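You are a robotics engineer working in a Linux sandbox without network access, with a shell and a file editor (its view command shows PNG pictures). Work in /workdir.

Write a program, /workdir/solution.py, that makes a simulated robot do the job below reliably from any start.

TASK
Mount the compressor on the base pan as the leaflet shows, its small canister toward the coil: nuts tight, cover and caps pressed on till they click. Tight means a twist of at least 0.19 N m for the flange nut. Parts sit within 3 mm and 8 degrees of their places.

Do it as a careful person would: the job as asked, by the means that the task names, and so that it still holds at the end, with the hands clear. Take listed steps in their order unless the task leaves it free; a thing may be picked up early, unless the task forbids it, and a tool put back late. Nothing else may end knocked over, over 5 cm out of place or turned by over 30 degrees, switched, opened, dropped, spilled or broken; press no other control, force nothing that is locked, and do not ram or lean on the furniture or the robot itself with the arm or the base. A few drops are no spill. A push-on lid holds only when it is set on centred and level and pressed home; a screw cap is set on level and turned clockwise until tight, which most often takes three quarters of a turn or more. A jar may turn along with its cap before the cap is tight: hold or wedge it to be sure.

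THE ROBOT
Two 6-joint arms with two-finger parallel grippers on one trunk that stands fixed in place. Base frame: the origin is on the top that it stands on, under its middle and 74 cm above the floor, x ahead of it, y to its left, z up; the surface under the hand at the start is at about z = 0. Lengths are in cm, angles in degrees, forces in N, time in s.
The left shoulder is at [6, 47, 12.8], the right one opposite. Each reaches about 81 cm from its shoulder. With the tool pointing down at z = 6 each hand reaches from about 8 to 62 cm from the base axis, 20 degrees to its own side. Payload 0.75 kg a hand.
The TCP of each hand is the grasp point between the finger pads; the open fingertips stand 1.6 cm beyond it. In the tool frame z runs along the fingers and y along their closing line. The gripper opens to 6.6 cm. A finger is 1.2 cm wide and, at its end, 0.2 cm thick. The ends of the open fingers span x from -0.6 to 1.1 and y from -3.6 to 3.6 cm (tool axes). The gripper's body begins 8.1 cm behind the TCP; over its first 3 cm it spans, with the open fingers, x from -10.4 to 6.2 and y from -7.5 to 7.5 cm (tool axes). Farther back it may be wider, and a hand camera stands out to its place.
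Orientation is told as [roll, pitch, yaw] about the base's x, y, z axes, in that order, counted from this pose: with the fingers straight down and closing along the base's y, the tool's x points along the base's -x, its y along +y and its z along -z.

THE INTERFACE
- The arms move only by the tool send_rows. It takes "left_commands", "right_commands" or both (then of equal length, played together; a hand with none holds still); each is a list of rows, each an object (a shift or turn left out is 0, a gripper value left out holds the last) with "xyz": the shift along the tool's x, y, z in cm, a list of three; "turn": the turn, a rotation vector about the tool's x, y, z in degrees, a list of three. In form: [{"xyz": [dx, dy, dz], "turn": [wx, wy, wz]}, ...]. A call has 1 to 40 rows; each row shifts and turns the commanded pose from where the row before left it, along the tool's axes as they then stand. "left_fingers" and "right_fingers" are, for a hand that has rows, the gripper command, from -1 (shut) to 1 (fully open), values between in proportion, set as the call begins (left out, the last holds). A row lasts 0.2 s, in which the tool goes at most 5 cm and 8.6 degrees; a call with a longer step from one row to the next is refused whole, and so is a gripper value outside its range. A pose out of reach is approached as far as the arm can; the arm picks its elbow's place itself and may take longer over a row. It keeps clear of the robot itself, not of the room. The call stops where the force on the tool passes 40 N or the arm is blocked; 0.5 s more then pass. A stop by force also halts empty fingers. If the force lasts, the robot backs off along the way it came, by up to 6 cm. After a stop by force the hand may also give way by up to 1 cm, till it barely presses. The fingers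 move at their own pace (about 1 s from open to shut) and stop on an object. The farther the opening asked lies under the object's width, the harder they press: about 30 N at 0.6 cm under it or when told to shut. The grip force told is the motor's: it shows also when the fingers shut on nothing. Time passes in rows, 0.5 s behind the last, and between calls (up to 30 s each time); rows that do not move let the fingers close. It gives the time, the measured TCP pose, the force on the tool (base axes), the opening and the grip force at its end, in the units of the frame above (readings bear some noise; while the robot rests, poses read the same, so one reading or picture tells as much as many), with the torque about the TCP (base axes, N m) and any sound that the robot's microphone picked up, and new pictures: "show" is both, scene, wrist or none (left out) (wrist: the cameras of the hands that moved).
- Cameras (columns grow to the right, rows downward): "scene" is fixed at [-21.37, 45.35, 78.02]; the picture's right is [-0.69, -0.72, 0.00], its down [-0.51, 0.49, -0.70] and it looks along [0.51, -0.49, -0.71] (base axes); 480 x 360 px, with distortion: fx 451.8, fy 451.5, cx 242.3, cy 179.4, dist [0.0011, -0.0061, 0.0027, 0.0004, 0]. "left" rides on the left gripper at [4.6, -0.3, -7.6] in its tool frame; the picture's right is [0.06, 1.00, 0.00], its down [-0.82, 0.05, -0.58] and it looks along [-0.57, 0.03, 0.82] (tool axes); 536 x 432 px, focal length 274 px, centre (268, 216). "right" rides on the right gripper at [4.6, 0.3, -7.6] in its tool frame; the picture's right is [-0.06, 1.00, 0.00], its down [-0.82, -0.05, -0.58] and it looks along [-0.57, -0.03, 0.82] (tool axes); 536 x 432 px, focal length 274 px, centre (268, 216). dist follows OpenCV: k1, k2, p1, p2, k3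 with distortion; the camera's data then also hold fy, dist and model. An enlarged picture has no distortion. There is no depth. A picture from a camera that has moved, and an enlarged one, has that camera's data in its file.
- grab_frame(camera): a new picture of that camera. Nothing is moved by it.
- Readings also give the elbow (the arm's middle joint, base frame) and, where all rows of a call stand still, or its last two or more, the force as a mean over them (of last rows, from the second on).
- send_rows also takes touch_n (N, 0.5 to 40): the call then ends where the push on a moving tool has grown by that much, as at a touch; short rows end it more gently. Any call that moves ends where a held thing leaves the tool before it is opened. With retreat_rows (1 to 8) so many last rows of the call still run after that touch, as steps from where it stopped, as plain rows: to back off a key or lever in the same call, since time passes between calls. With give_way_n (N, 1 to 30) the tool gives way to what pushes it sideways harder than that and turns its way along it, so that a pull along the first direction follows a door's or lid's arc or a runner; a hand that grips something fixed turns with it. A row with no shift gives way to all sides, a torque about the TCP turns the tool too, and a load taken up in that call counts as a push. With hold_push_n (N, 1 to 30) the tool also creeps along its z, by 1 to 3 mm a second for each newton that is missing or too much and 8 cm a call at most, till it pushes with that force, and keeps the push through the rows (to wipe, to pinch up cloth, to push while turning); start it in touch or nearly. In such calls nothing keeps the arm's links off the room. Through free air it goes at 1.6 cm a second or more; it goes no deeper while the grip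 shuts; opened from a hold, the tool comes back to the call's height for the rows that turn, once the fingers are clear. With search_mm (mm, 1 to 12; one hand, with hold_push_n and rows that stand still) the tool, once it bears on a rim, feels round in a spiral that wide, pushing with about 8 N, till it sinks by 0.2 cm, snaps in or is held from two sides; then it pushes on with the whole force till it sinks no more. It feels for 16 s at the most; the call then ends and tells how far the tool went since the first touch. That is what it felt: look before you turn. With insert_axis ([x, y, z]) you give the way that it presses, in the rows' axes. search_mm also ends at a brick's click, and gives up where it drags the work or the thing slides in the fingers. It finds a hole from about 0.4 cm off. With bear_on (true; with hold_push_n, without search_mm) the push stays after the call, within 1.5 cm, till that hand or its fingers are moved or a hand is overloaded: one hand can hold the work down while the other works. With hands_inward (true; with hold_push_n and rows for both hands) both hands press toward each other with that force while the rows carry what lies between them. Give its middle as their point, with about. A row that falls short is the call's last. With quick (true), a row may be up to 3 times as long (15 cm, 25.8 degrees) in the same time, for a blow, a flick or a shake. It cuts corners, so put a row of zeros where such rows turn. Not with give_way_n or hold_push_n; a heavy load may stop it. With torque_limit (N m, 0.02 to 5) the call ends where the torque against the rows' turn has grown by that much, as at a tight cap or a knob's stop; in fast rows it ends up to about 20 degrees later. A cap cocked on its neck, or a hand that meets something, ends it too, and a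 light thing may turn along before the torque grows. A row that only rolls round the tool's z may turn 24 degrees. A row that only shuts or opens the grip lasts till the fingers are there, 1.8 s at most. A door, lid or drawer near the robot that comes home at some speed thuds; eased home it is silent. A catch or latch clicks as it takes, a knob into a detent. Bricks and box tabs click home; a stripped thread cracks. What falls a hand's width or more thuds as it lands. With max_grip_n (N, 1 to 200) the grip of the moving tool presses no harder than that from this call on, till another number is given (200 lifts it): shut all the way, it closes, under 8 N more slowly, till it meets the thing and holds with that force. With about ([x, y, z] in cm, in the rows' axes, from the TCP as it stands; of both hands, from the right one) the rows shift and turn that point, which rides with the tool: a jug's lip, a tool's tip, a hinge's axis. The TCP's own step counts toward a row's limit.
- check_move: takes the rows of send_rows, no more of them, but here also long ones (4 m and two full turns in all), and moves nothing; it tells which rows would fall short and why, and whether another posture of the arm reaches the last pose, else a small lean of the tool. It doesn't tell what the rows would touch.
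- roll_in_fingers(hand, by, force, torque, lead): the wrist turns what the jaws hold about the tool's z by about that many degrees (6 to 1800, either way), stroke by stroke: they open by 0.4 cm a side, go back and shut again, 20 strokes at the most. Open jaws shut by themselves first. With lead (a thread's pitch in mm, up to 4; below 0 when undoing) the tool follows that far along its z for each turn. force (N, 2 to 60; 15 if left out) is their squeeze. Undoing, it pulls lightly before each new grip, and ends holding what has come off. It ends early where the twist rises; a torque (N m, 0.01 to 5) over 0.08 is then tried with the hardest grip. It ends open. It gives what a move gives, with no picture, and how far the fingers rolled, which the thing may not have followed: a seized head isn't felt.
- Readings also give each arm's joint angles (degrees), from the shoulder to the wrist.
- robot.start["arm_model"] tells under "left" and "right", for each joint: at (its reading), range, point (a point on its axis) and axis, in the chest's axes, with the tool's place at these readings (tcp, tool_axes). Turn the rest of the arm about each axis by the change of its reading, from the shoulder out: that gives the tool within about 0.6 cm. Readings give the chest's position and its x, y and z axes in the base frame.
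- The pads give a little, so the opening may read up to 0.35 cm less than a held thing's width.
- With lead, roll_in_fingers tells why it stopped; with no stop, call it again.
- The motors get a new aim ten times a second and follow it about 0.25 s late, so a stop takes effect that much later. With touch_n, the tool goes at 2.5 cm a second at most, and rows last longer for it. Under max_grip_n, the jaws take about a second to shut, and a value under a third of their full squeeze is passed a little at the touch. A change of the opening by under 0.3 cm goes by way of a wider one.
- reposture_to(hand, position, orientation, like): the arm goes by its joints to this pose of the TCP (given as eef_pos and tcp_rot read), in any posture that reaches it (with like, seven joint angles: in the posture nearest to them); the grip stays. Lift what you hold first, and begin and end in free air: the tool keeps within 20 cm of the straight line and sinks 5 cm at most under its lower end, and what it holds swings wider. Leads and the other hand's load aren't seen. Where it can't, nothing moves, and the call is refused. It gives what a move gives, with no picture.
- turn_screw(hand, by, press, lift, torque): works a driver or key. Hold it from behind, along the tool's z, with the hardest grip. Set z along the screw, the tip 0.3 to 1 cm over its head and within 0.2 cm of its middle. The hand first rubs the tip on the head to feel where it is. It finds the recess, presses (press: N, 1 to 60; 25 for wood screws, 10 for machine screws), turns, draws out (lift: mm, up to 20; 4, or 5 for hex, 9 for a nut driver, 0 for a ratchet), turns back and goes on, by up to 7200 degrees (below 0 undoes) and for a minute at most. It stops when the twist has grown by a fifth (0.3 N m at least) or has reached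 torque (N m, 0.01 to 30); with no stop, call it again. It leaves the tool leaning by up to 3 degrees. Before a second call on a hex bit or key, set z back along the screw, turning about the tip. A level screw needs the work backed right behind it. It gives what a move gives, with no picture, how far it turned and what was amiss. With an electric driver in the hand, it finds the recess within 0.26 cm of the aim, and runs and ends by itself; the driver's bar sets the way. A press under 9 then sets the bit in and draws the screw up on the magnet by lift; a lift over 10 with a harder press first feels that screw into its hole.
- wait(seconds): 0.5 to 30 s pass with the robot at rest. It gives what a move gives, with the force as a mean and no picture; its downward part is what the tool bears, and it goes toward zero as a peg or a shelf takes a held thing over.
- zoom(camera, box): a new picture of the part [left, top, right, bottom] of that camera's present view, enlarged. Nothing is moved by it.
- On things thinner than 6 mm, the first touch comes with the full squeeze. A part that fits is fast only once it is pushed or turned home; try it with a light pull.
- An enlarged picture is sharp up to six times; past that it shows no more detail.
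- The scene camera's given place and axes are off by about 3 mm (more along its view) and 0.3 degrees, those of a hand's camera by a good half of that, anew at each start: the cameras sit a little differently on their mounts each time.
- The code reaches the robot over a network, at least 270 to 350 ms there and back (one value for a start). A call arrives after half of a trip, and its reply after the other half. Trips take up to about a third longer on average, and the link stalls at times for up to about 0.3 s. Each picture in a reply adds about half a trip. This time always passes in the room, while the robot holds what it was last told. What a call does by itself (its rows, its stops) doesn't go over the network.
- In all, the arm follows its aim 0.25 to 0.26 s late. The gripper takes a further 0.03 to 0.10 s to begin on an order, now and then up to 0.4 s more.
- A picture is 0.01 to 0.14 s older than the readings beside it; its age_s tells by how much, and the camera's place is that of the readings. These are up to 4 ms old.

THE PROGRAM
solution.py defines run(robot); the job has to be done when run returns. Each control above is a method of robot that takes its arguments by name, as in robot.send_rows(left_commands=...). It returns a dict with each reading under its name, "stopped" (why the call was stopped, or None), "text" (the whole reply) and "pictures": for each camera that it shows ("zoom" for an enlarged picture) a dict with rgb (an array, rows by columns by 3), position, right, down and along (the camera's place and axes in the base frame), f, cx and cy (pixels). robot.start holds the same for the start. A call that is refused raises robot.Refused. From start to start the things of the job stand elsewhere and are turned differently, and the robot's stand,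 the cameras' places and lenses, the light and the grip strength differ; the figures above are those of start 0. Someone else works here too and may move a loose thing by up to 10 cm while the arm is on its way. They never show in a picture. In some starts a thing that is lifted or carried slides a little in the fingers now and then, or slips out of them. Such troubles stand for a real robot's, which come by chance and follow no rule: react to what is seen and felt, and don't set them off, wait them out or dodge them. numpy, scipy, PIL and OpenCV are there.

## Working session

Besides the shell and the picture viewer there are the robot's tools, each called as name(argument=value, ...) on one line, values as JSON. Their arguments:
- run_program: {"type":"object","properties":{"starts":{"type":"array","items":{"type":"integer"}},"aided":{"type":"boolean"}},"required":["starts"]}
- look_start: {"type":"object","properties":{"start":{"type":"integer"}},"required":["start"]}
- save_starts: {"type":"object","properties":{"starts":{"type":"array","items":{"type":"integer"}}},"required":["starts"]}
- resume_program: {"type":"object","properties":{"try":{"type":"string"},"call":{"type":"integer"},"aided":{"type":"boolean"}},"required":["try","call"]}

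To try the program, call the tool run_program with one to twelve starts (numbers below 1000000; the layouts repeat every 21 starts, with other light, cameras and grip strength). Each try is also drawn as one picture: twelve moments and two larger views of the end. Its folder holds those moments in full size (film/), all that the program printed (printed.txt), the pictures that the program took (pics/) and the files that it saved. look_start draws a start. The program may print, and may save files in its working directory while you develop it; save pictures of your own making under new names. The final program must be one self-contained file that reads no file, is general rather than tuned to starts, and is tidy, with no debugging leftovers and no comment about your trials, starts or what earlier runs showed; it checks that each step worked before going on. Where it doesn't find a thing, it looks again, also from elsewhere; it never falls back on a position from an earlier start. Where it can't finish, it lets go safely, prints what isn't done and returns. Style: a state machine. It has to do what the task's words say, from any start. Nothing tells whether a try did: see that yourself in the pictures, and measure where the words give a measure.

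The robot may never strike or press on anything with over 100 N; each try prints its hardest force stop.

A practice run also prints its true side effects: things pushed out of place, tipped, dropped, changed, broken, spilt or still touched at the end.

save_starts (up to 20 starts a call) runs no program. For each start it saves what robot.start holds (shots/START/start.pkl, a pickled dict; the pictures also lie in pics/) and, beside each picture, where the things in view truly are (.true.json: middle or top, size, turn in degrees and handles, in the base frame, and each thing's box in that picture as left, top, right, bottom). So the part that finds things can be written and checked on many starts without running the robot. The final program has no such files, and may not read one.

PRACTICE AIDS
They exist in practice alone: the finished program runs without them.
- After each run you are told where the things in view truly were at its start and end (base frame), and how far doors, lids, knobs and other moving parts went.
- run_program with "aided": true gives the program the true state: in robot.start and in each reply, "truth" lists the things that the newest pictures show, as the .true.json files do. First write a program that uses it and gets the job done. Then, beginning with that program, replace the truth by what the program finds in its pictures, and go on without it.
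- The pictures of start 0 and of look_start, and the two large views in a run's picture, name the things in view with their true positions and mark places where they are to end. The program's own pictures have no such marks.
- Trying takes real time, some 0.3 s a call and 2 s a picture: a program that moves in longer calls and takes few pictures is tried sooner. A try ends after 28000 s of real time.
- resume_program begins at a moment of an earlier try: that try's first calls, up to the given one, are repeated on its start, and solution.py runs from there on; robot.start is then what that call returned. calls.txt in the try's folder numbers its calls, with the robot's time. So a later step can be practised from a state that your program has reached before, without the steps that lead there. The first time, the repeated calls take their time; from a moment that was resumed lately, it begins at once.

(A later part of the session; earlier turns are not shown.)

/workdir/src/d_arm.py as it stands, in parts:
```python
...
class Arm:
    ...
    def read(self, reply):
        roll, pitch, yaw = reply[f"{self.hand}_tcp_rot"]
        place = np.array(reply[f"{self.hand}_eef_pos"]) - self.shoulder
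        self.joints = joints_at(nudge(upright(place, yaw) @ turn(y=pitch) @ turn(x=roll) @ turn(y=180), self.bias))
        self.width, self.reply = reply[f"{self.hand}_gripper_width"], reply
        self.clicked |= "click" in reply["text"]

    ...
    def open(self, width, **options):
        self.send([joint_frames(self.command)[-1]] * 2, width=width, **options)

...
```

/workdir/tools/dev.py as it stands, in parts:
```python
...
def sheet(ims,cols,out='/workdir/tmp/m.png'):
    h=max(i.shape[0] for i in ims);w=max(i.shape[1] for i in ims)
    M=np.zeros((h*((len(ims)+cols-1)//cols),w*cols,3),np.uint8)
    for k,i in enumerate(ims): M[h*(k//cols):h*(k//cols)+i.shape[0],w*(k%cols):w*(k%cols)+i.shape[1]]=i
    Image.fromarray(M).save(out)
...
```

```bash
cd /workdir && grep -h "!!" runs/040_start*/log.txt | sed -E 's/^\[[^]]*\]//' | cut -c1-160 | sort | uniq -c | sort -rn | head -20; grep -n "heard" runs/040_start*/log.txt | cut -c1-120; cat tools/fits.py; python3 tools/fits.py 040_start9 4 510-701
```

```text
      2     !! ['heard: snap']
      1     !! []
      1     !! ['heard: thud', 'stopped in row 18 (left hand): the held thing left the tool; the commanded pose is now the measured one']
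      1     !! ['heard: pop']
runs/040_start0/log.txt:151:[348 684s]    !! ['heard: thud', 'stopped in row 18 (left hand): the held thing left the too
runs/040_start9/log.txt:274:[747 1336s]    !! ['heard: snap']
runs/040_start9/log.txt:308:[806 1427s]    !! ['heard: snap']
runs/040_start9/log.txt:320:[815 1440s]    !! ['heard: pop']
"""fits.py rundir [from [to]] | n n n : montage"""
import sys,glob,cv2,numpy as np
d=glob.glob(f'/workdir/runs/{sys.argv[1]}*')[0]; fs=sorted(glob.glob(d+'/fit_*.jpg')); num=lambda f:int(f[-8:-4])
sel=[]
for a in sys.argv[2:]:
    lo,hi=(a.split('-')+[a])[:2]; sel+=[f for f in fs if int(lo)<=num(f)<=int(hi)]
cols=4 if len(sel)>6 else 3; k=1400/cols/536 if len(sel)>2 else 1
ims=[cv2.resize(cv2.imread(f),(int(536*k),int(432*k)),interpolation=cv2.INTER_AREA) for f in sel[:20]]; cols=min(cols,len(ims))
while len(ims)%cols: ims.append(ims[0]*0)
cv2.imwrite('/workdir/tmp/m.png',np.vstack([np.hstack(ims[i:i+cols]) for i in range(0,len(ims),cols)]))
```

View /workdir/tmp/m.png

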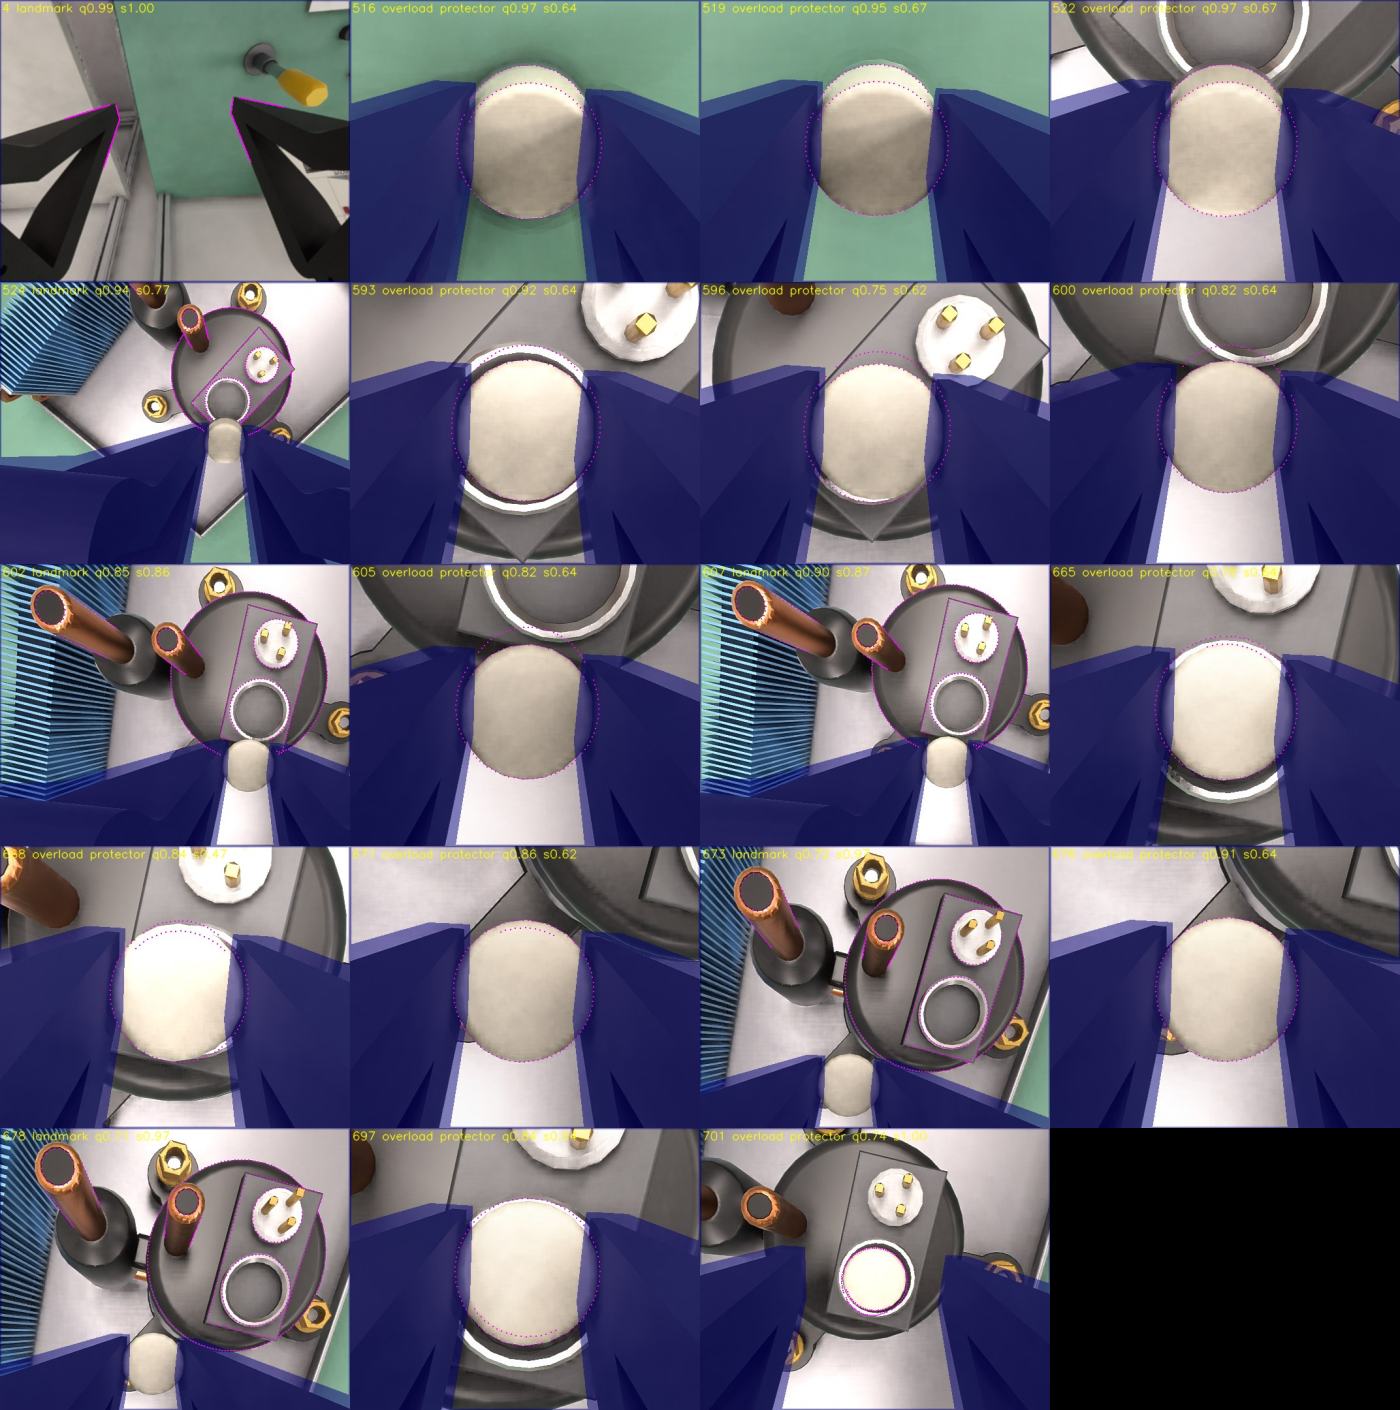

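```bash
cd /workdir && W=150 tools/lg 040_start1/ 255 400 2>/dev/null | head -5; sed -i 's#runs/$1\*/log.txt#runs/$1/log.txt#' tools/lg; sed -i 's#runs/$1\*/moves.txt#runs/$1/moves.txt#' tools/mv; sed -i "s#glob.glob(f'/workdir/runs/{sys.argv\[1\]}\*')\[0\]#f'/workdir/runs/{sys.argv[1]}'#" tools/fits.py; W=150 tools/lg 040_start1 255 385 | sed -E 's/ lead .*//'
```

```text
[257] fit flange nut q0.79 s1.00 at[14.47 -15.6 0.03] yaw-5.7 tilt0.0 truth[14.6, -15.2, 0.5] yaw-160.0 tilt0 err[-0.13 -0.4 0.03]
[263] lower 5 miss [-0. 0.03 0.05]
[266] fit flange nut q0.80 s0.60 at[14.47 -15.6 0.04] yaw-5.6 tilt1.1 truth[14.6, -15.2, 0.5] yaw-155.0 tilt0 err[-0.13 -0.41 0.04]
[266] STATE carry flange nut left w1.22
[269] fit flange nut q0.83 s0.59 at[14.44 -15.62 2.7 ] yaw-5.2 tilt1.4 truth[14.5, -15.2, 3.2] yaw-155.0 tilt0 err[-0.05 -0.41 0. ]
[271] STATE align flange nut left w1.22
[273] fit flange nut q0.80 s0.59 at[29.97 6.9 4.75] yaw-34.9 tilt1.7 truth[30.0, 7.2, 5.3] yaw176.0 tilt1 err[-0.05 -0.3 -0.05]
[275] fit landmark q0.87 s0.72 at[30.97 -0.27 0.36] yaw0.3 tilt0.1 
[278] fit flange nut q0.82 s0.59 at[30.01 6.83 4.85] yaw-34.6 tilt0.6 truth[30.1, 7.1, 5.4] yaw176.0 tilt1 err[-0.1 -0.26 -0.05]
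[280] fit landmark q0.91 s1.00 at[30.99 -0.25 0.29] yaw0.3 tilt0.1 
[280] STATE insert flange nut left w1.22
[285] lower 4 miss [-0.08 -0.04 0.09]
[290] lower 5 miss [0.03 -0.04 -0.25]
[296] lower 4 miss [-0.19 0.02 -0.03]
[301] lower 5 miss [-0.14 0.25 -0.38]
[306] lower 3 miss [0.01 0.1 -0.04]
[311] lower 5 miss [-0.18 0.2 -0.36]
[317] lower 4 miss [-0.01 0.04 0.03]
[321] lower 4 miss [-0.13 0.27 -0.38]
[326] lower 3 miss [0.01 -0.13 0.1 ]
[331] lower 5 miss [-0.08 0.27 -0.35]
[339] lower 6 miss [-0.02 -0.04 0.14]
[343] lower 4 miss [-0.13 0.17 -0.39]
[344] PRINT flange nut, insert: the part does not go onto its seat
[344] STATE recover flange nut left w1.23
[347] fit flange nut q0.83 s0.60 at[31.95 4.44 3.49] yaw-31.8 tilt3.8 truth[32.0, 4.7, 4.1] yaw178.0 tilt4 err[-0.09 -0.26 -0.11]
[347] STATE carry flange nut left w1.23
[350] fit flange nut q0.87 s0.60 at[32.08 4.36 6.08] yaw-32.3 tilt3.7 truth[32.1, 4.6, 6.7] yaw178.0 tilt4 err[-0.06 -0.24 -0.12]
[351] STATE align flange nut left w1.23
[353] fit flange nut q0.89 s0.60 at[30.18 6.67 4.84] yaw-29.9 tilt0.2 truth[30.2, 6.9, 5.5] yaw-180.0 tilt1 err[-0.01 -0.22 -0.16]
[355] fit landmark q0.44 s0.70 at[30.73 -0.08 0.25] yaw0.5 tilt0.1 
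[355] fit landmark q0.93 s0.70 at[30.77 0.05 0.26] yaw1.2 tilt0.6 
[355] STATE insert flange nut left w1.23
[360] lower 4 miss [-0.08 -0.11 0.21]
[365] lower 5 miss [0.01 0.03 -0.18]
[365] STATE release flange nut left w1.23
[368] fit flange nut q0.87 s0.59 at[31.62 4.99 3.21] yaw-29.3 tilt0.3 truth[31.7, 5.3, 3.8] yaw-180.0 tilt0 err[-0.08 -0.31 -0.09]
[370] STATE check flange nut left w2.81
[372] fit flange nut q0.78 s1.00 at[31.63 5. 3.17] yaw-29.3 tilt0.3 truth[31.7, 5.3, 3.8] yaw-180.0 tilt0 err[-0.07 -0.3 -0.13]
[372] PRINT off [0.02 -0.03 0.57 -0.03 -0.38 -0.49]
[372] STATE straddle flange nut left w2.81
[376] fit flange nut q0.72 s1.00 at[31.68 4.82 3.34] yaw-31.8 tilt0.4 truth[31.7, 5.3, 3.8] yaw-180.0 tilt0 err[-0.02 -0.48 0.04]
[381] lower 4 miss [-0.1 -0.08 0.07]
[381] STATE run_down flange nut left w2.81 cost7.9 stroke50 lean-30 to seat4
[384] fit flange nut q0.72 s1.00 at[31.75 4.83 3.39] yaw-21.2 tilt0.3 truth[31.7, 5.3, 3.8] yaw-180.0 tilt0 err[0.05 -0.47 0.09]
```

```bash
cd /workdir && for s in 0 1 2 3 4 5 6 7 9 10 12 14; do echo "== $s"; tools/lg 040_start$s | sed -E 's/ lead .*//' | awk '/STATE insert flange/{printf "%s", $1; on=1; n=0; next} on&&/lower/{n++; if(n%2==0) printf " |%s %s %s", $5,$6,$7; next} on&&/fit flange/{i=index($0,"truth"); print "  ->", substr($0,i); on=0}'; done | cut -c1-230
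```

```text
== 0
[307] |[-0.05 -0.03 0.01]  -> truth[15.9, -1.8, 0.5] yaw-157.0 tilt1 err[0.2 0.14 0.09]
== 1
[280] |[0.03 -0.04 -0.25] |[-0.14 0.25 -0.38] |[-0.18 0.2 -0.36] |[-0.13 0.27 -0.38] |[-0.08 0.27 -0.35] |[-0.13 0.17 -0.39]  -> truth[32.0, 4.7, 4.1] yaw178.0 tilt4 err[-0.09 -0.26 -0.11]
[355] |[0.01 0.03 -0.18]  -> truth[31.7, 5.3, 3.8] yaw-180.0 tilt0 err[-0.08 -0.31 -0.09]
[438] |[-0.01 -0.07 -0.14]  -> truth[22.9, 0.3, 3.9] yaw20.0 tilt0 err[-0.01 -0.2 -0.1 ]
[517] |[-0.02 -0.02 -0.3 |[0.03 -0.05 -0.28] |[-0.02 -0.07 -0.23] |[-0.03 0.03 -0.28] |[0.06 -0.06 -0.33] |[0.11 -0.08 -0.46]  -> truth[31.6, -4.8, 3.8] yaw10.0 tilt0 err[-0.05 -0.23 -0.17]
[600] |[-0.05 -0.02 -0.33] |[0.05 -0.09 -0.35] |[-0.15 -0.2 -0.49] |[-0.04 0.03 -0.38] |[0.01 -0.1 -0.42] |[-0.05 -0.16 -0.57]  -> truth[31.5, -5.1, 3.9] yaw-7.0 tilt1 err[-0.08 -0.04 -0.02]
[676] |[-0.04 -0.06 -0.12]  -> truth[31.5, -5.1, 3.8] yaw-1.0 tilt0 err[-0.03 0.04 -0.41]
== 2
[315] |[-0.08 -0.07 0.02]  -> truth[14.2, 1.9, 0.5] yaw105.0 tilt0 err[-1.02 0.15 -0.44]
[365] |[-0.03 0.06 -0.03]  -> truth[17.1, -2.1, 0.5] yaw-74.0 tilt1 err[-1.09 0.02 -0.03]
[423] |[0.01 -0.05 -0.22] |[-0.09 0.18 -0.38] |[-0.18 0.12 -0.39] |[-0.03 -0.01 -0.21] |[0.06 -0.02 -0.22] |[-0. 0.24 -0.4  -> truth[32.0, -0.2, 4.1] yaw-131.0 tilt3 err[-1.02 0.06 -0.26]
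[510] |[0.05 -0.05 0.02]  -> truth[31.6, 0.4, 3.8] yaw-120.0 tilt0 err[-1. -0.01 -0.47]
[589] |[-0.01 0.05 -0.21] |[-0.04 -0.15 -0.39] |[-0.07 -0.02 -0.39] |[-0.05 0.02 -0.26] |[0.08 -0.02 -0.35] |[-0.18 -0.21 -0.85]== 3
[304] |[-0.02 0.03 -0.03]  -> truth[12.7, 2.8, 0.6] yaw-40.0 tilt2 err[0.29 0.08 -0.42]
[361] |[0. -0.05 -0.13]  -> truth[31.9, 5.0, 3.8] yaw110.0 tilt0 err[0.12 0.21 -0.52]
[436] |[0.02 0.01 -0.13]  -> truth[23.1, 0.0, 4.0] yaw90.0 tilt0 err[0.04 0.11 -0.37]
== 4
== 5
[272] |[-0.05 0.08 -0.19]  -> truth[32.0, 5.0, 3.9] yaw55.0 tilt0 err[0.15 0.03 -0.07]
[342] |[0.02 0.03 0.02]  -> truth[23.1, -0.1, 3.9] yaw32.0 tilt0 err[0.26 0.19 -0.3 ]
[415] |[0.04 -0. -0.06]  -> truth[31.9, -5.0, 3.8] yaw131.0 tilt0 err[0.24 -0.1 -0.17]
== 6
[291] |[0.02 -0. -0.17]  -> truth[31.9, -4.9, 3.8] yaw110.0 tilt0 err[-0.2 -0.31 -0.21]
[364] |[-0.04 -0.07 0.06]  -> truth[23.1, -9.8, 3.8] yaw150.0 tilt0 err[-0.27 -0.37 -0.1 ]
[438] |[0.02 0.02 -0.13]  -> truth[32.0, -14.8, 3.8] yaw-179.0 tilt0 err[-0.14 -0.39 -0.1 ]
== 7
[353] |[0.02 0.06 -0.16]  -> truth[26.9, 0.0, 3.8] yaw134.0 tilt0 err[0.3 -0.17 -0.18]
== 9
[273] |[-0.02 0.04 -0.13]  -> truth[32.0, 15.0, 3.8] yaw69.0 tilt0 err[0.09 0.44 -0.17]
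[353] |[-0.01 0.02 -0.2 |[0.06 -0.02 -0.18]  -> truth[23.0, 10.0, 3.8] yaw40.0 tilt0 err[0.14 0.37 -0.16]
[449] |[0.03 0.04 -0.13]  -> truth[31.6, 5.1, 3.8] yaw-124.0 tilt0 err[0.3 0.34 0.02]
== 10
[299] |[-0.09 0.08 -0.82] |[0.03 0.07 -0.31] |[0.02 0.04 -0.34] |[-0.03 0.01 -0.35] |[0.02 0.02 -0.36] |[0.02 -0. -0.37]  -> truth[32.0, 0.3, 3.8] yaw109.0 tilt0 err[-0.01 -0.21 0.02]
[372] |[-0.02 0.02 -0.23] |[-0.13 0.24 -0.44] |[0.02 0.03 -0.27] |[-0.05 0.15 -0.47] |[-0.06 0.15 -0.5 |[-0.26 0.24 -0.49]  -> truth[32.1, 0.1, 4.2] yaw115.0 tilt4 err[0.06 -0.19 0.04]
[447] |[0.01 0.05 -0.15]  -> truth[31.7, 0.7, 3.8] yaw115.0 tilt0 err[0.12 -0.33 0.06]
[526] |[-0.03 -0.02 -0.06]  -> truth[23.0, -4.3, 3.8] yaw26.0 tilt0 err[-0.11 -0.26 -0.19]
[604] |[-0.01 -0.04 -0.08]  -> truth[31.8, -9.1, 3.8] yaw-54.0 tilt0 err[-0.05 -0.26 -0.09]
== 12
[384] |[0.01 0.03 0.03]  -> truth[31.9, 0.1, 3.8] yaw-125.0 tilt0 err[-0.04 0.44 -0.17]
[459] |[0.01 -0.04 -0.2 |[0.01 -0.04 -0.22] |[0.01 -0.25 -0.39] |[-0.05 -0.01 -0.23] |[0.01 0. -0.23] |[-0.09 -0.18 -0.98]  -> truth[23.5, -4.8, 5.4] yaw148.0 tilt1 err[-0.26 0.41 -0.09]
[529] |[0.04 0.03 -0.24] |[0. -0.03 -0.23] |[0.06 -0.2 -0.33] |[-0. -0.15 -0.33] |[-0.02 -0.07 -0.4 |[0.11 -0.23 -0.48]== 14
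[298] |[0.04 0. -0.23] |[0.06 0.09 -0.26] |[-0.02 0.05 -0.25] |[-0.1 -0.01 -0.26] |[-0.06 -0. -0.28] |[0.05 -0.03 -0.3  -> truth[21.9, -0.1, 3.8] yaw-7.0 tilt0 err[-0.2 -0.06 0.12]
[379] |[0.04 -0.03 -0.33] |[0.03 -0.05 -0.34] |[-0.05 -0.02 -0.36] |[-0.07 0.04 -0.35] |[0. -0.02 -0.37] |[0.03 -0.12 -0.4  -> truth[21.9, -0.1, 4.0] yaw-9.0 tilt0 err[-0.12 0.01 -0.11]
```

```bash
cd /workdir && W=150 tools/lg 040_start6 490 640 | sed -E 's/ lead .*//'; python3 tools/fits.py 040_start6 490-575
```

```text
[491] fit overload protector q0.77 s1.00 at[54.89 20.79 0.15] yaw-0.0 tilt0.1 truth[54.9, 21.0, 0.7] yaw-128.0 tilt0 err[-0.01 -0.21 0.15]
[491] STATE grasp overload protector left w6.6 cost1.8 stroke0.0 lean20 to seat7
[495] fit overload protector q0.77 s1.00 at[54.85 20.83 0.01] yaw0.0 tilt0.1 truth[54.9, 21.0, 0.7] yaw-128.0 tilt0 err[-0.05 -0.17 0.01]
[501] lower 5 miss [-0.03 -0.07 0.02]
[504] fit overload protector q0.74 s0.66 at[54.96 20.8 0.02] yaw-0.0 tilt0.1 truth[55.0, 20.9, 0.7] yaw-128.0 tilt0 err[-0.04 -0.1 0.02]
[504] STATE carry overload protector left w1.33
[507] fit overload protector q0.74 s0.66 at[55.12 20.84 2.66] yaw0.4 tilt0.3 truth[55.2, 21.0, 3.3] yaw-127.0 tilt0 err[-0.08 -0.16 0.06]
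[509] STATE align overload protector left w1.33
[511] fit overload protector q0.74 s0.66 at[24.71 -9.13 14.31] yaw60.2 tilt1.2 truth[24.6, -8.8, 14.8] yaw-68.0 tilt0 err[0.13 -0.33 0.21]
[513] fit landmark q0.86 s0.92 at[29.17 -10.17 2.36] yaw-0.1 tilt0.4 
[513] STATE insert overload protector left w1.33
[517] lower 3 miss [-0.03 -0.04 0.03]
[523] lower 6 miss [-0.04 0.04 -0.09]
[526] lower 3 miss [-0.04 0.05 -0.18]
[526] STATE release overload protector left w1.33
[529] fit overload protector q0.92 s0.61 at[28.7 -9.28 13.09] yaw60.3 tilt4.1 truth[28.5, -8.9, 12.7] yaw-68.0 tilt1 err[0.2 -0.33 1.08]
[531] STATE check overload protector left w2.86
[533] fit overload protector q0.55 s1.00 at[28.59 -9.32 13.08] yaw60.3 tilt3.8 truth[28.5, -8.9, 12.7] yaw-68.0 tilt0 err[0.09 -0.37 1.08]
[533] fit overload protector q1.00 s0.99 at[28.75 -9.32 14.31] yaw60.3 tilt2.7 truth[28.5, -8.9, 12.7] yaw-68.0 tilt0 err[0.27 -0.39 2.31]
[533] PRINT off [0.21 -0.11 2.18 -1.9 1.26 0.33]
[533] STATE choose overload protector left w2.86
[533] STATE approach terminal cover left w2.86 cost2.5 stroke0.0 lean-0 to [13. -2. 0.]
[537] fit terminal cover q0.86 s1.00 at[29.88 25.47 -0.16] yaw103.3 tilt0.3 truth[30.1, 25.8, 1.2] yaw13.0 tilt0 err[-0.22 -0.33 -0.16]
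[537] STATE approach terminal cover left w6.55 cost2.5 stroke0.0 lean10 to [12. -7. 0.]
[541] fit terminal cover q0.73 s1.00 at[29.98 25.48 -0.16] yaw103.3 tilt0.2 truth[30.1, 25.8, 1.2] yaw13.0 tilt0 err[-0.12 -0.32 -0.16]
[541] STATE grasp terminal cover left w6.55 cost2.4 stroke0.0 lean10 to [12. -7. 0.]
[545] fit terminal cover q0.71 s1.00 at[29.95 25.55 -0.1 ] yaw103.3 tilt0.1 truth[30.1, 25.8, 1.2] yaw13.0 tilt0 err[-0.15 -0.25 -0.1 ]
[552] lower 6 miss [0.05 -0.01 0.04]
[555] fit terminal cover q0.78 s0.82 at[29.85 25.57 -0.09] yaw103.7 tilt0.7 truth[30.1, 25.8, 1.2] yaw13.0 tilt0 err[-0.26 -0.24 -0.09]
[555] STATE carry terminal cover left w4.76
[558] fit terminal cover q0.86 s0.83 at[30.01 25.53 2.37] yaw103.7 tilt1.5 truth[30.2, 25.8, 3.8] yaw13.0 tilt0 err[-0.2 -0.24 -0.24]
[559] STATE align terminal cover left w4.75
[561] fit terminal cover q0.91 s0.82 at[12.01 -7.08 1.54] yaw-150.2 tilt0.7 truth[12.0, -6.7, 2.9] yaw120.0 tilt1 err[0. -0.36 -0.16]
[561] STATE insert terminal cover left w4.75
[566] lower 4 miss [0.01 -0.09 0.1 ]
[568] lower 2 miss [-0.03 0.12 0.02]
[569] lower 1 miss [-0.01 0.09 0. ]
[569] STATE release terminal cover left w4.75
[572] fit terminal cover q0.90 s0.84 at[12.38 -6.81 -0.55] yaw-150.2 tilt7.1 truth[12.0, -6.7, 1.3] yaw119.0 tilt1 err[0.26 -0.2 -0.66]
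[574] STATE check terminal cover left w6.22
[576] fit terminal cover q0.89 s1.00 at[12.27 -6.84 -0.44] yaw-150.9 tilt5.1 truth[12.0, -6.6, 1.2] yaw119.0 tilt0 err[0.19 -0.31 -0.45]
[576] PRINT off [0.27 0.16 -0.46 3.57 -3.78 -0.84]
[576] STATE choose terminal cover left w6.22
[576] STATE approach terminal cover left w6.22 cost1.0 stroke0.0 lean10 to seat8
[583] fit terminal cover q0.76 s1.00 at[12.04 -6.72 -0.34] yaw-150.9 tilt5.4 truth[12.0, -6.6, 1.2] yaw119.0 tilt0 err[-0.04 -0.19 -0.34]
[583] STATE grasp terminal cover right w6.57 cost0.7 stroke0.0 lean10 to seat8
[587] fit terminal cover q0.62 s1.00 at[12.06 -6.82 -0.17] yaw-150.9 tilt5.4 truth[12.0, -6.6, 1.2] yaw119.0 tilt0 err[-0.02 -0.29 -0.18]
[594] lower 6 miss [-0.01 0. -0.02]
[597] fit terminal cover q0.91 s0.82 at[12.41 -6.73 -0.26] yaw-151.1 tilt14.0 truth[12.0, -6.6, 1.2] yaw119.0 tilt0 err[0.17 -0.3 -0.3 ]
[597] STATE carry terminal cover right w4.74
[600] fit terminal cover q0.93 s0.82 at[12.43 -6.54 2.34] yaw-150.8 tilt14.2 truth[12.0, -6.5, 3.9] yaw119.0 tilt0 err[0.17 -0.18 -0.39]
[601] STATE align terminal cover right w4.74
[603] fit terminal cover q0.91 s0.82 at[24.66 -10.3 13.85] yaw0.2 tilt1.2 truth[25.1, -10.0, 15.4] yaw-90.0 tilt13 err[-0.42 -0.3 -0.35]
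[605] fit landmark q0.86 s0.75 at[28.9 -10.14 2.45] yaw-0.2 tilt0.2 
[605] STATE insert terminal cover right w4.74
[609] lower 3 miss [0.01 0.05 0.08]
[613] lower 4 miss [-0.02 -0.16 -0.57]
[619] lower 4 miss [0.07 -0.01 0.07]
[623] lower 4 miss [0.01 -0.18 -0.55]
[629] lower 4 miss [-0.01 0.04 -0.02]
[633] lower 4 miss [-0.04 -0.09 -0.57]
[639] lower 4 miss [-0.02 0.11 -0.01]
```

View /workdir/tmp/m.png

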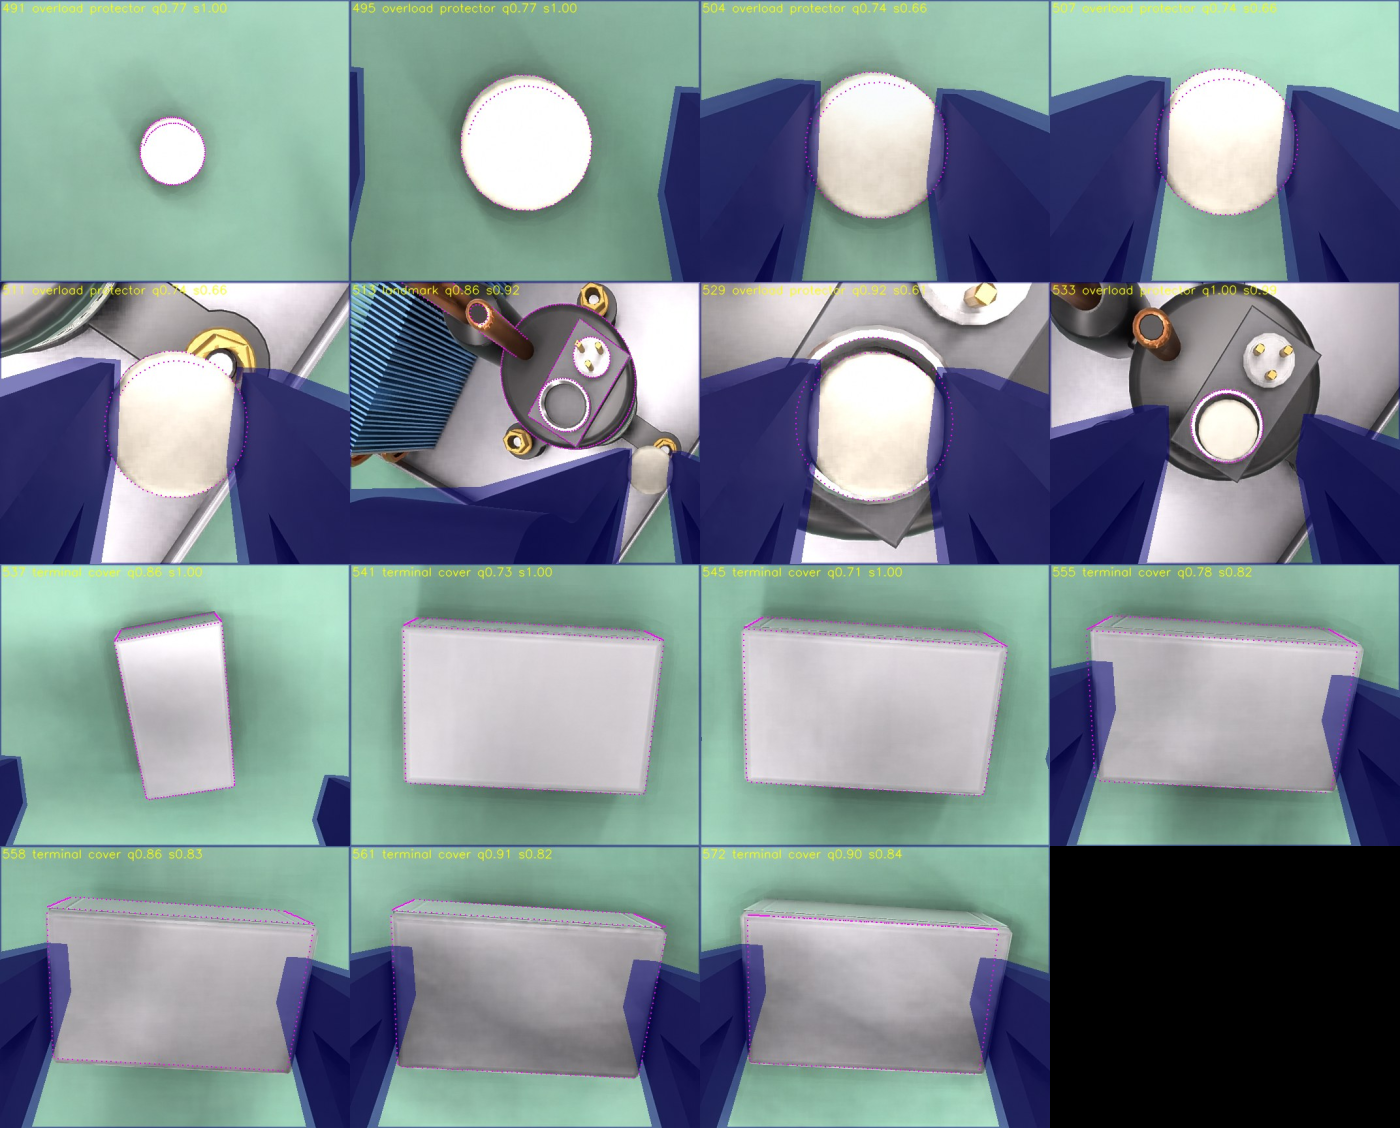

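```bash
cd /workdir && cat tools/ck.py tools/dev.py; ls runs/040_start6/pics | head -5; ls runs/040_start6/pics | wc -l; W=190 tools/lg 040_start0 215 240 | sed -E 's/ lead .*//'
```

```text
exec(open('/workdir/tools/dev.py').read())
import json
def load_ck(path,robot=None):
    names={n:v for n,v in globals().items() if isinstance(v,(Kind,type))}; names.update({f"seat{i}":s for i,s in enumerate(SEATS)}); names['robot']=robot
    class U(pickle.Unpickler):
        def persistent_load(s,n): return names[n]
    return U(open(glob.glob(path)[0],'rb')).load()[0]
def load_pic(path):
    path=glob.glob(path)[0]; d=json.load(open(path[:-4]+'.json')); d['rgb']=np.array(Image.open(path).convert('RGB')); return d
def view_of(path,arm,width=None):
    p=load_pic(path); arm.joints=joints_at(frame(-arm.shoulder)@camera_of(p)@inverse(arm.told_mount)); v=View(p,arm)
    for c in finger_corners(width or arm.width): v.hide(apply(inverse(arm.mount),swollen(c,.05)))
    return v
import sys,glob,pickle
for f in sorted(glob.glob('/workdir/src/[a-y]_*.py')): exec(compile(open(f).read(),f,'exec'))
np.set_printoptions(suppress=True,precision=3,linewidth=170)
from PIL import Image
def campose(pic):
    U,_,V=np.linalg.svd(np.array([pic['right'],pic['down'],pic['along']]).T)
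    return frame(pic['position'],U@V)
def draw(view,items,scale=1,text=None):
    im=np.ascontiguousarray(view.rgb.clip(0,255).astype(np.uint8)); im[view.clear==0]=im[view.clear==0]//2+np.array([0,0,60],np.uint8)
    im=cv2.resize(im,None,fx=scale,fy=scale,interpolation=cv2.INTER_CUBIC)
    for k,(s,p) in enumerate(items):
        for u in view.trace(s,p)[1]:
            x,y=np.floor((u+.5)*scale).astype(int)
            if 0<=x<im.shape[1] and 0<=y<im.shape[0]: im[y:y+2,x:x+2]=[(255,255,0),(255,0,255),(0,255,255)][k%3]
    if text: cv2.putText(im,text,(3,14),0,.45,(255,255,0),1,cv2.LINE_AA)
    return im
def sheet(ims,cols,out='/workdir/tmp/m.png'):
    h=max(i.shape[0] for i in ims);w=max(i.shape[1] for i in ims)
    M=np.zeros((h*((len(ims)+cols-1)//cols),w*cols,3),np.uint8)
    for k,i in enumerate(ims): M[h*(k//cols):h*(k//cols)+i.shape[0],w*(k%cols):w*(k%cols)+i.shape[1]]=i
    Image.fromarray(M).save(out)
def onplane(pic,u,z):
    C=campose(pic); d=C[:3,:3]@np.array([(u[0]-pic['cx'])/pic['f'],(u[1]-pic['cy'])/pic['f'],1]); return C[:3,3]+d*(z-C[2,3])/d[2]
def plot(series,w=1500,h=170,title=''):
    im=np.full((h,w,3),255,np.uint8); lo=min(np.min(s) for s in series); hi=max(np.max(s) for s in series)+1e-9
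    for s,c in zip(series,[(200,0,0),(0,0,220),(0,150,0),(0,0,0)]):
        P=np.c_[np.linspace(5,w-5,len(s)),h-6-(np.array(s)-lo)/(hi-lo)*(h-12)].round().astype(np.int32); cv2.polylines(im,[P],False,c,1,cv2.LINE_AA)
        for p in P: cv2.circle(im,tuple(p),1,c,-1)
    cv2.putText(im,f'{title} {lo:.2f}..{hi:.2f}',(3,14),0,.45,(0,0,0),1,cv2.LINE_AA); im[-1]=0
    return im
000_left.json
000_left.png
000_right.json
000_right.png
000_scene.json
254
[215] lower 9 miss [0.04 -0.03 0.05]
[218] fit compressor q0.63 s0.82 at[38.32 27.22 0.04] yaw-117.6 tilt0.1 truth[38.5, 27.6, 6.4] yaw152.0 tilt0 err[-0.16 -0.37 0.04]
[218] STATE carry compressor left w5.54
[221] fit compressor q0.64 s0.81 at[38.14 27.49 1.9 ] yaw-117.7 tilt0.9 truth[38.3, 27.8, 8.3] yaw152.0 tilt1 err[-0.09 -0.37 -0.01]
[223] STATE align compressor left w5.51
[225] fit compressor q0.46 s0.83 at[27.12 -1.7 4.41] yaw-4.1 tilt2.3 truth[26.7, -1.8, 10.5] yaw-94.0 tilt2 err[0.64 -0.04 0.31]
[227] fit compressor q0.41 s0.83 at[27.04 -1.71 4.44] yaw-3.0 tilt1.8 truth[26.7, -1.7, 10.3] yaw-94.0 tilt2 err[0.52 -0.09 0.54]
[227] PRINT compressor, align: the part is not in the fingers
[227] STATE recover compressor left w5.51
[230] fit compressor q0.53 s0.82 at[27.05 -1.66 4.09] yaw-3.7 tilt2.6 truth[26.7, -1.8, 10.2] yaw-94.0 tilt2 err[0.59 -0.03 0.28]
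[230] STATE carry compressor left w5.51
[233] fit compressor q0.60 s0.84 at[27.05 -1.64 6.22] yaw-3.4 tilt2.5 truth[26.7, -1.8, 12.5] yaw-94.0 tilt2 err[0.59 0.02 0.11]
[234] STATE align compressor left w5.51
[236] fit compressor q0.62 s0.84 at[26.54 -2.35 4.66] yaw-0.4 tilt0.4 truth[26.0, -2.4, 10.9] yaw-91.0 tilt1 err[0.5 0.02 0.16]
[238] fit landmark q0.64 s0.52 at[31.05 0.06 0.43] yaw-0.0 tilt0.2 
[238] STATE insert compressor left w5.51
```

```bash
cd /workdir && ls runs/040_start6/pics | sed -n '10,30p' | tr '\n' ' '; head -30 runs/040_start6/calls.txt | cut -c1-150; cat runs/040_start6/pics/$(ls runs/040_start6/pics | tail -2 | head -1)
```

```text
005_right.png 009_left.json 009_left.png 013_left.json 013_left.png 017_left.json 017_left.png 021_left.json 021_left.png 025_left.json 025_left.png 030_right.json 030_right.png 034_right.json 034_right.png 038_right.json 038_right.png 042_right.json 042_right.png 046_right.json 046_right.png 1 3.9 s send_rows
2 5.1 s send_rows
3 9.9 s send_rows
4 11.1 s send_rows
5 12.6 s send_rows
6 13.9 s wait
7 14.2 s grab_frame
8 20.0 s send_rows
9 21.4 s wait
10 21.7 s grab_frame
11 25.7 s send_rows
12 27.0 s wait
13 27.3 s grab_frame
14 29.6 s send_rows
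15 31.0 s wait
16 31.3 s grab_frame
17 35.7 s send_rows
18 37.0 s wait
19 37.3 s grab_frame
20 42.0 s send_rows
21 43.3 s send_rows
22 44.6 s wait
23 44.9 s grab_frame
24 50.7 s send_rows
25 52.0 s wait
26 52.3 s grab_frame
27 56.5 s send_rows
28 57.8 s wait
29 58.1 s grab_frame
30 60.5 s send_rows
{"position": [26.54, -10.16, 24.68], "right": [-0.1299, -0.9914, -0.0193], "down": [-0.9566, 0.1201, 0.2656], "along": [-0.261, 0.053, -0.9639], "f": 767.1, "cx": 291.8, "cy": 605.9, "age_s": 0.043}
```

```bash
cd /workdir && cat >> tools/ck.py <<'E'
def pic_map(run):
    """call number -> picture path (grab_frame / zoom calls)"""
    calls=[int(l.split()[0]) for l in open(f'/workdir/runs/{run}/calls.txt') if l.split()[-1] in ('grab_frame','zoom')]
    pics=sorted(glob.glob(f'/workdir/runs/{run}/pics/*.png'),key=lambda p:int(p.split('/')[-1].split('_')[0]))
    return dict(zip(calls[::-1],pics[::-1]))
E
cat > tmp/v.py <<'E'
exec(open('/workdir/tools/ck.py').read())
ims=[]
for run,ns in (('040_start6',(537,545,572)),('040_start9',(706,731,763,519,783,843))):
    m=pic_map(run)
    for n in ns:
        im=np.array(Image.open(m[n]).convert('RGB')); ims.append(im)
sheet(ims,3)
E
python3 tmp/v.py
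```

```text
(no output)
```

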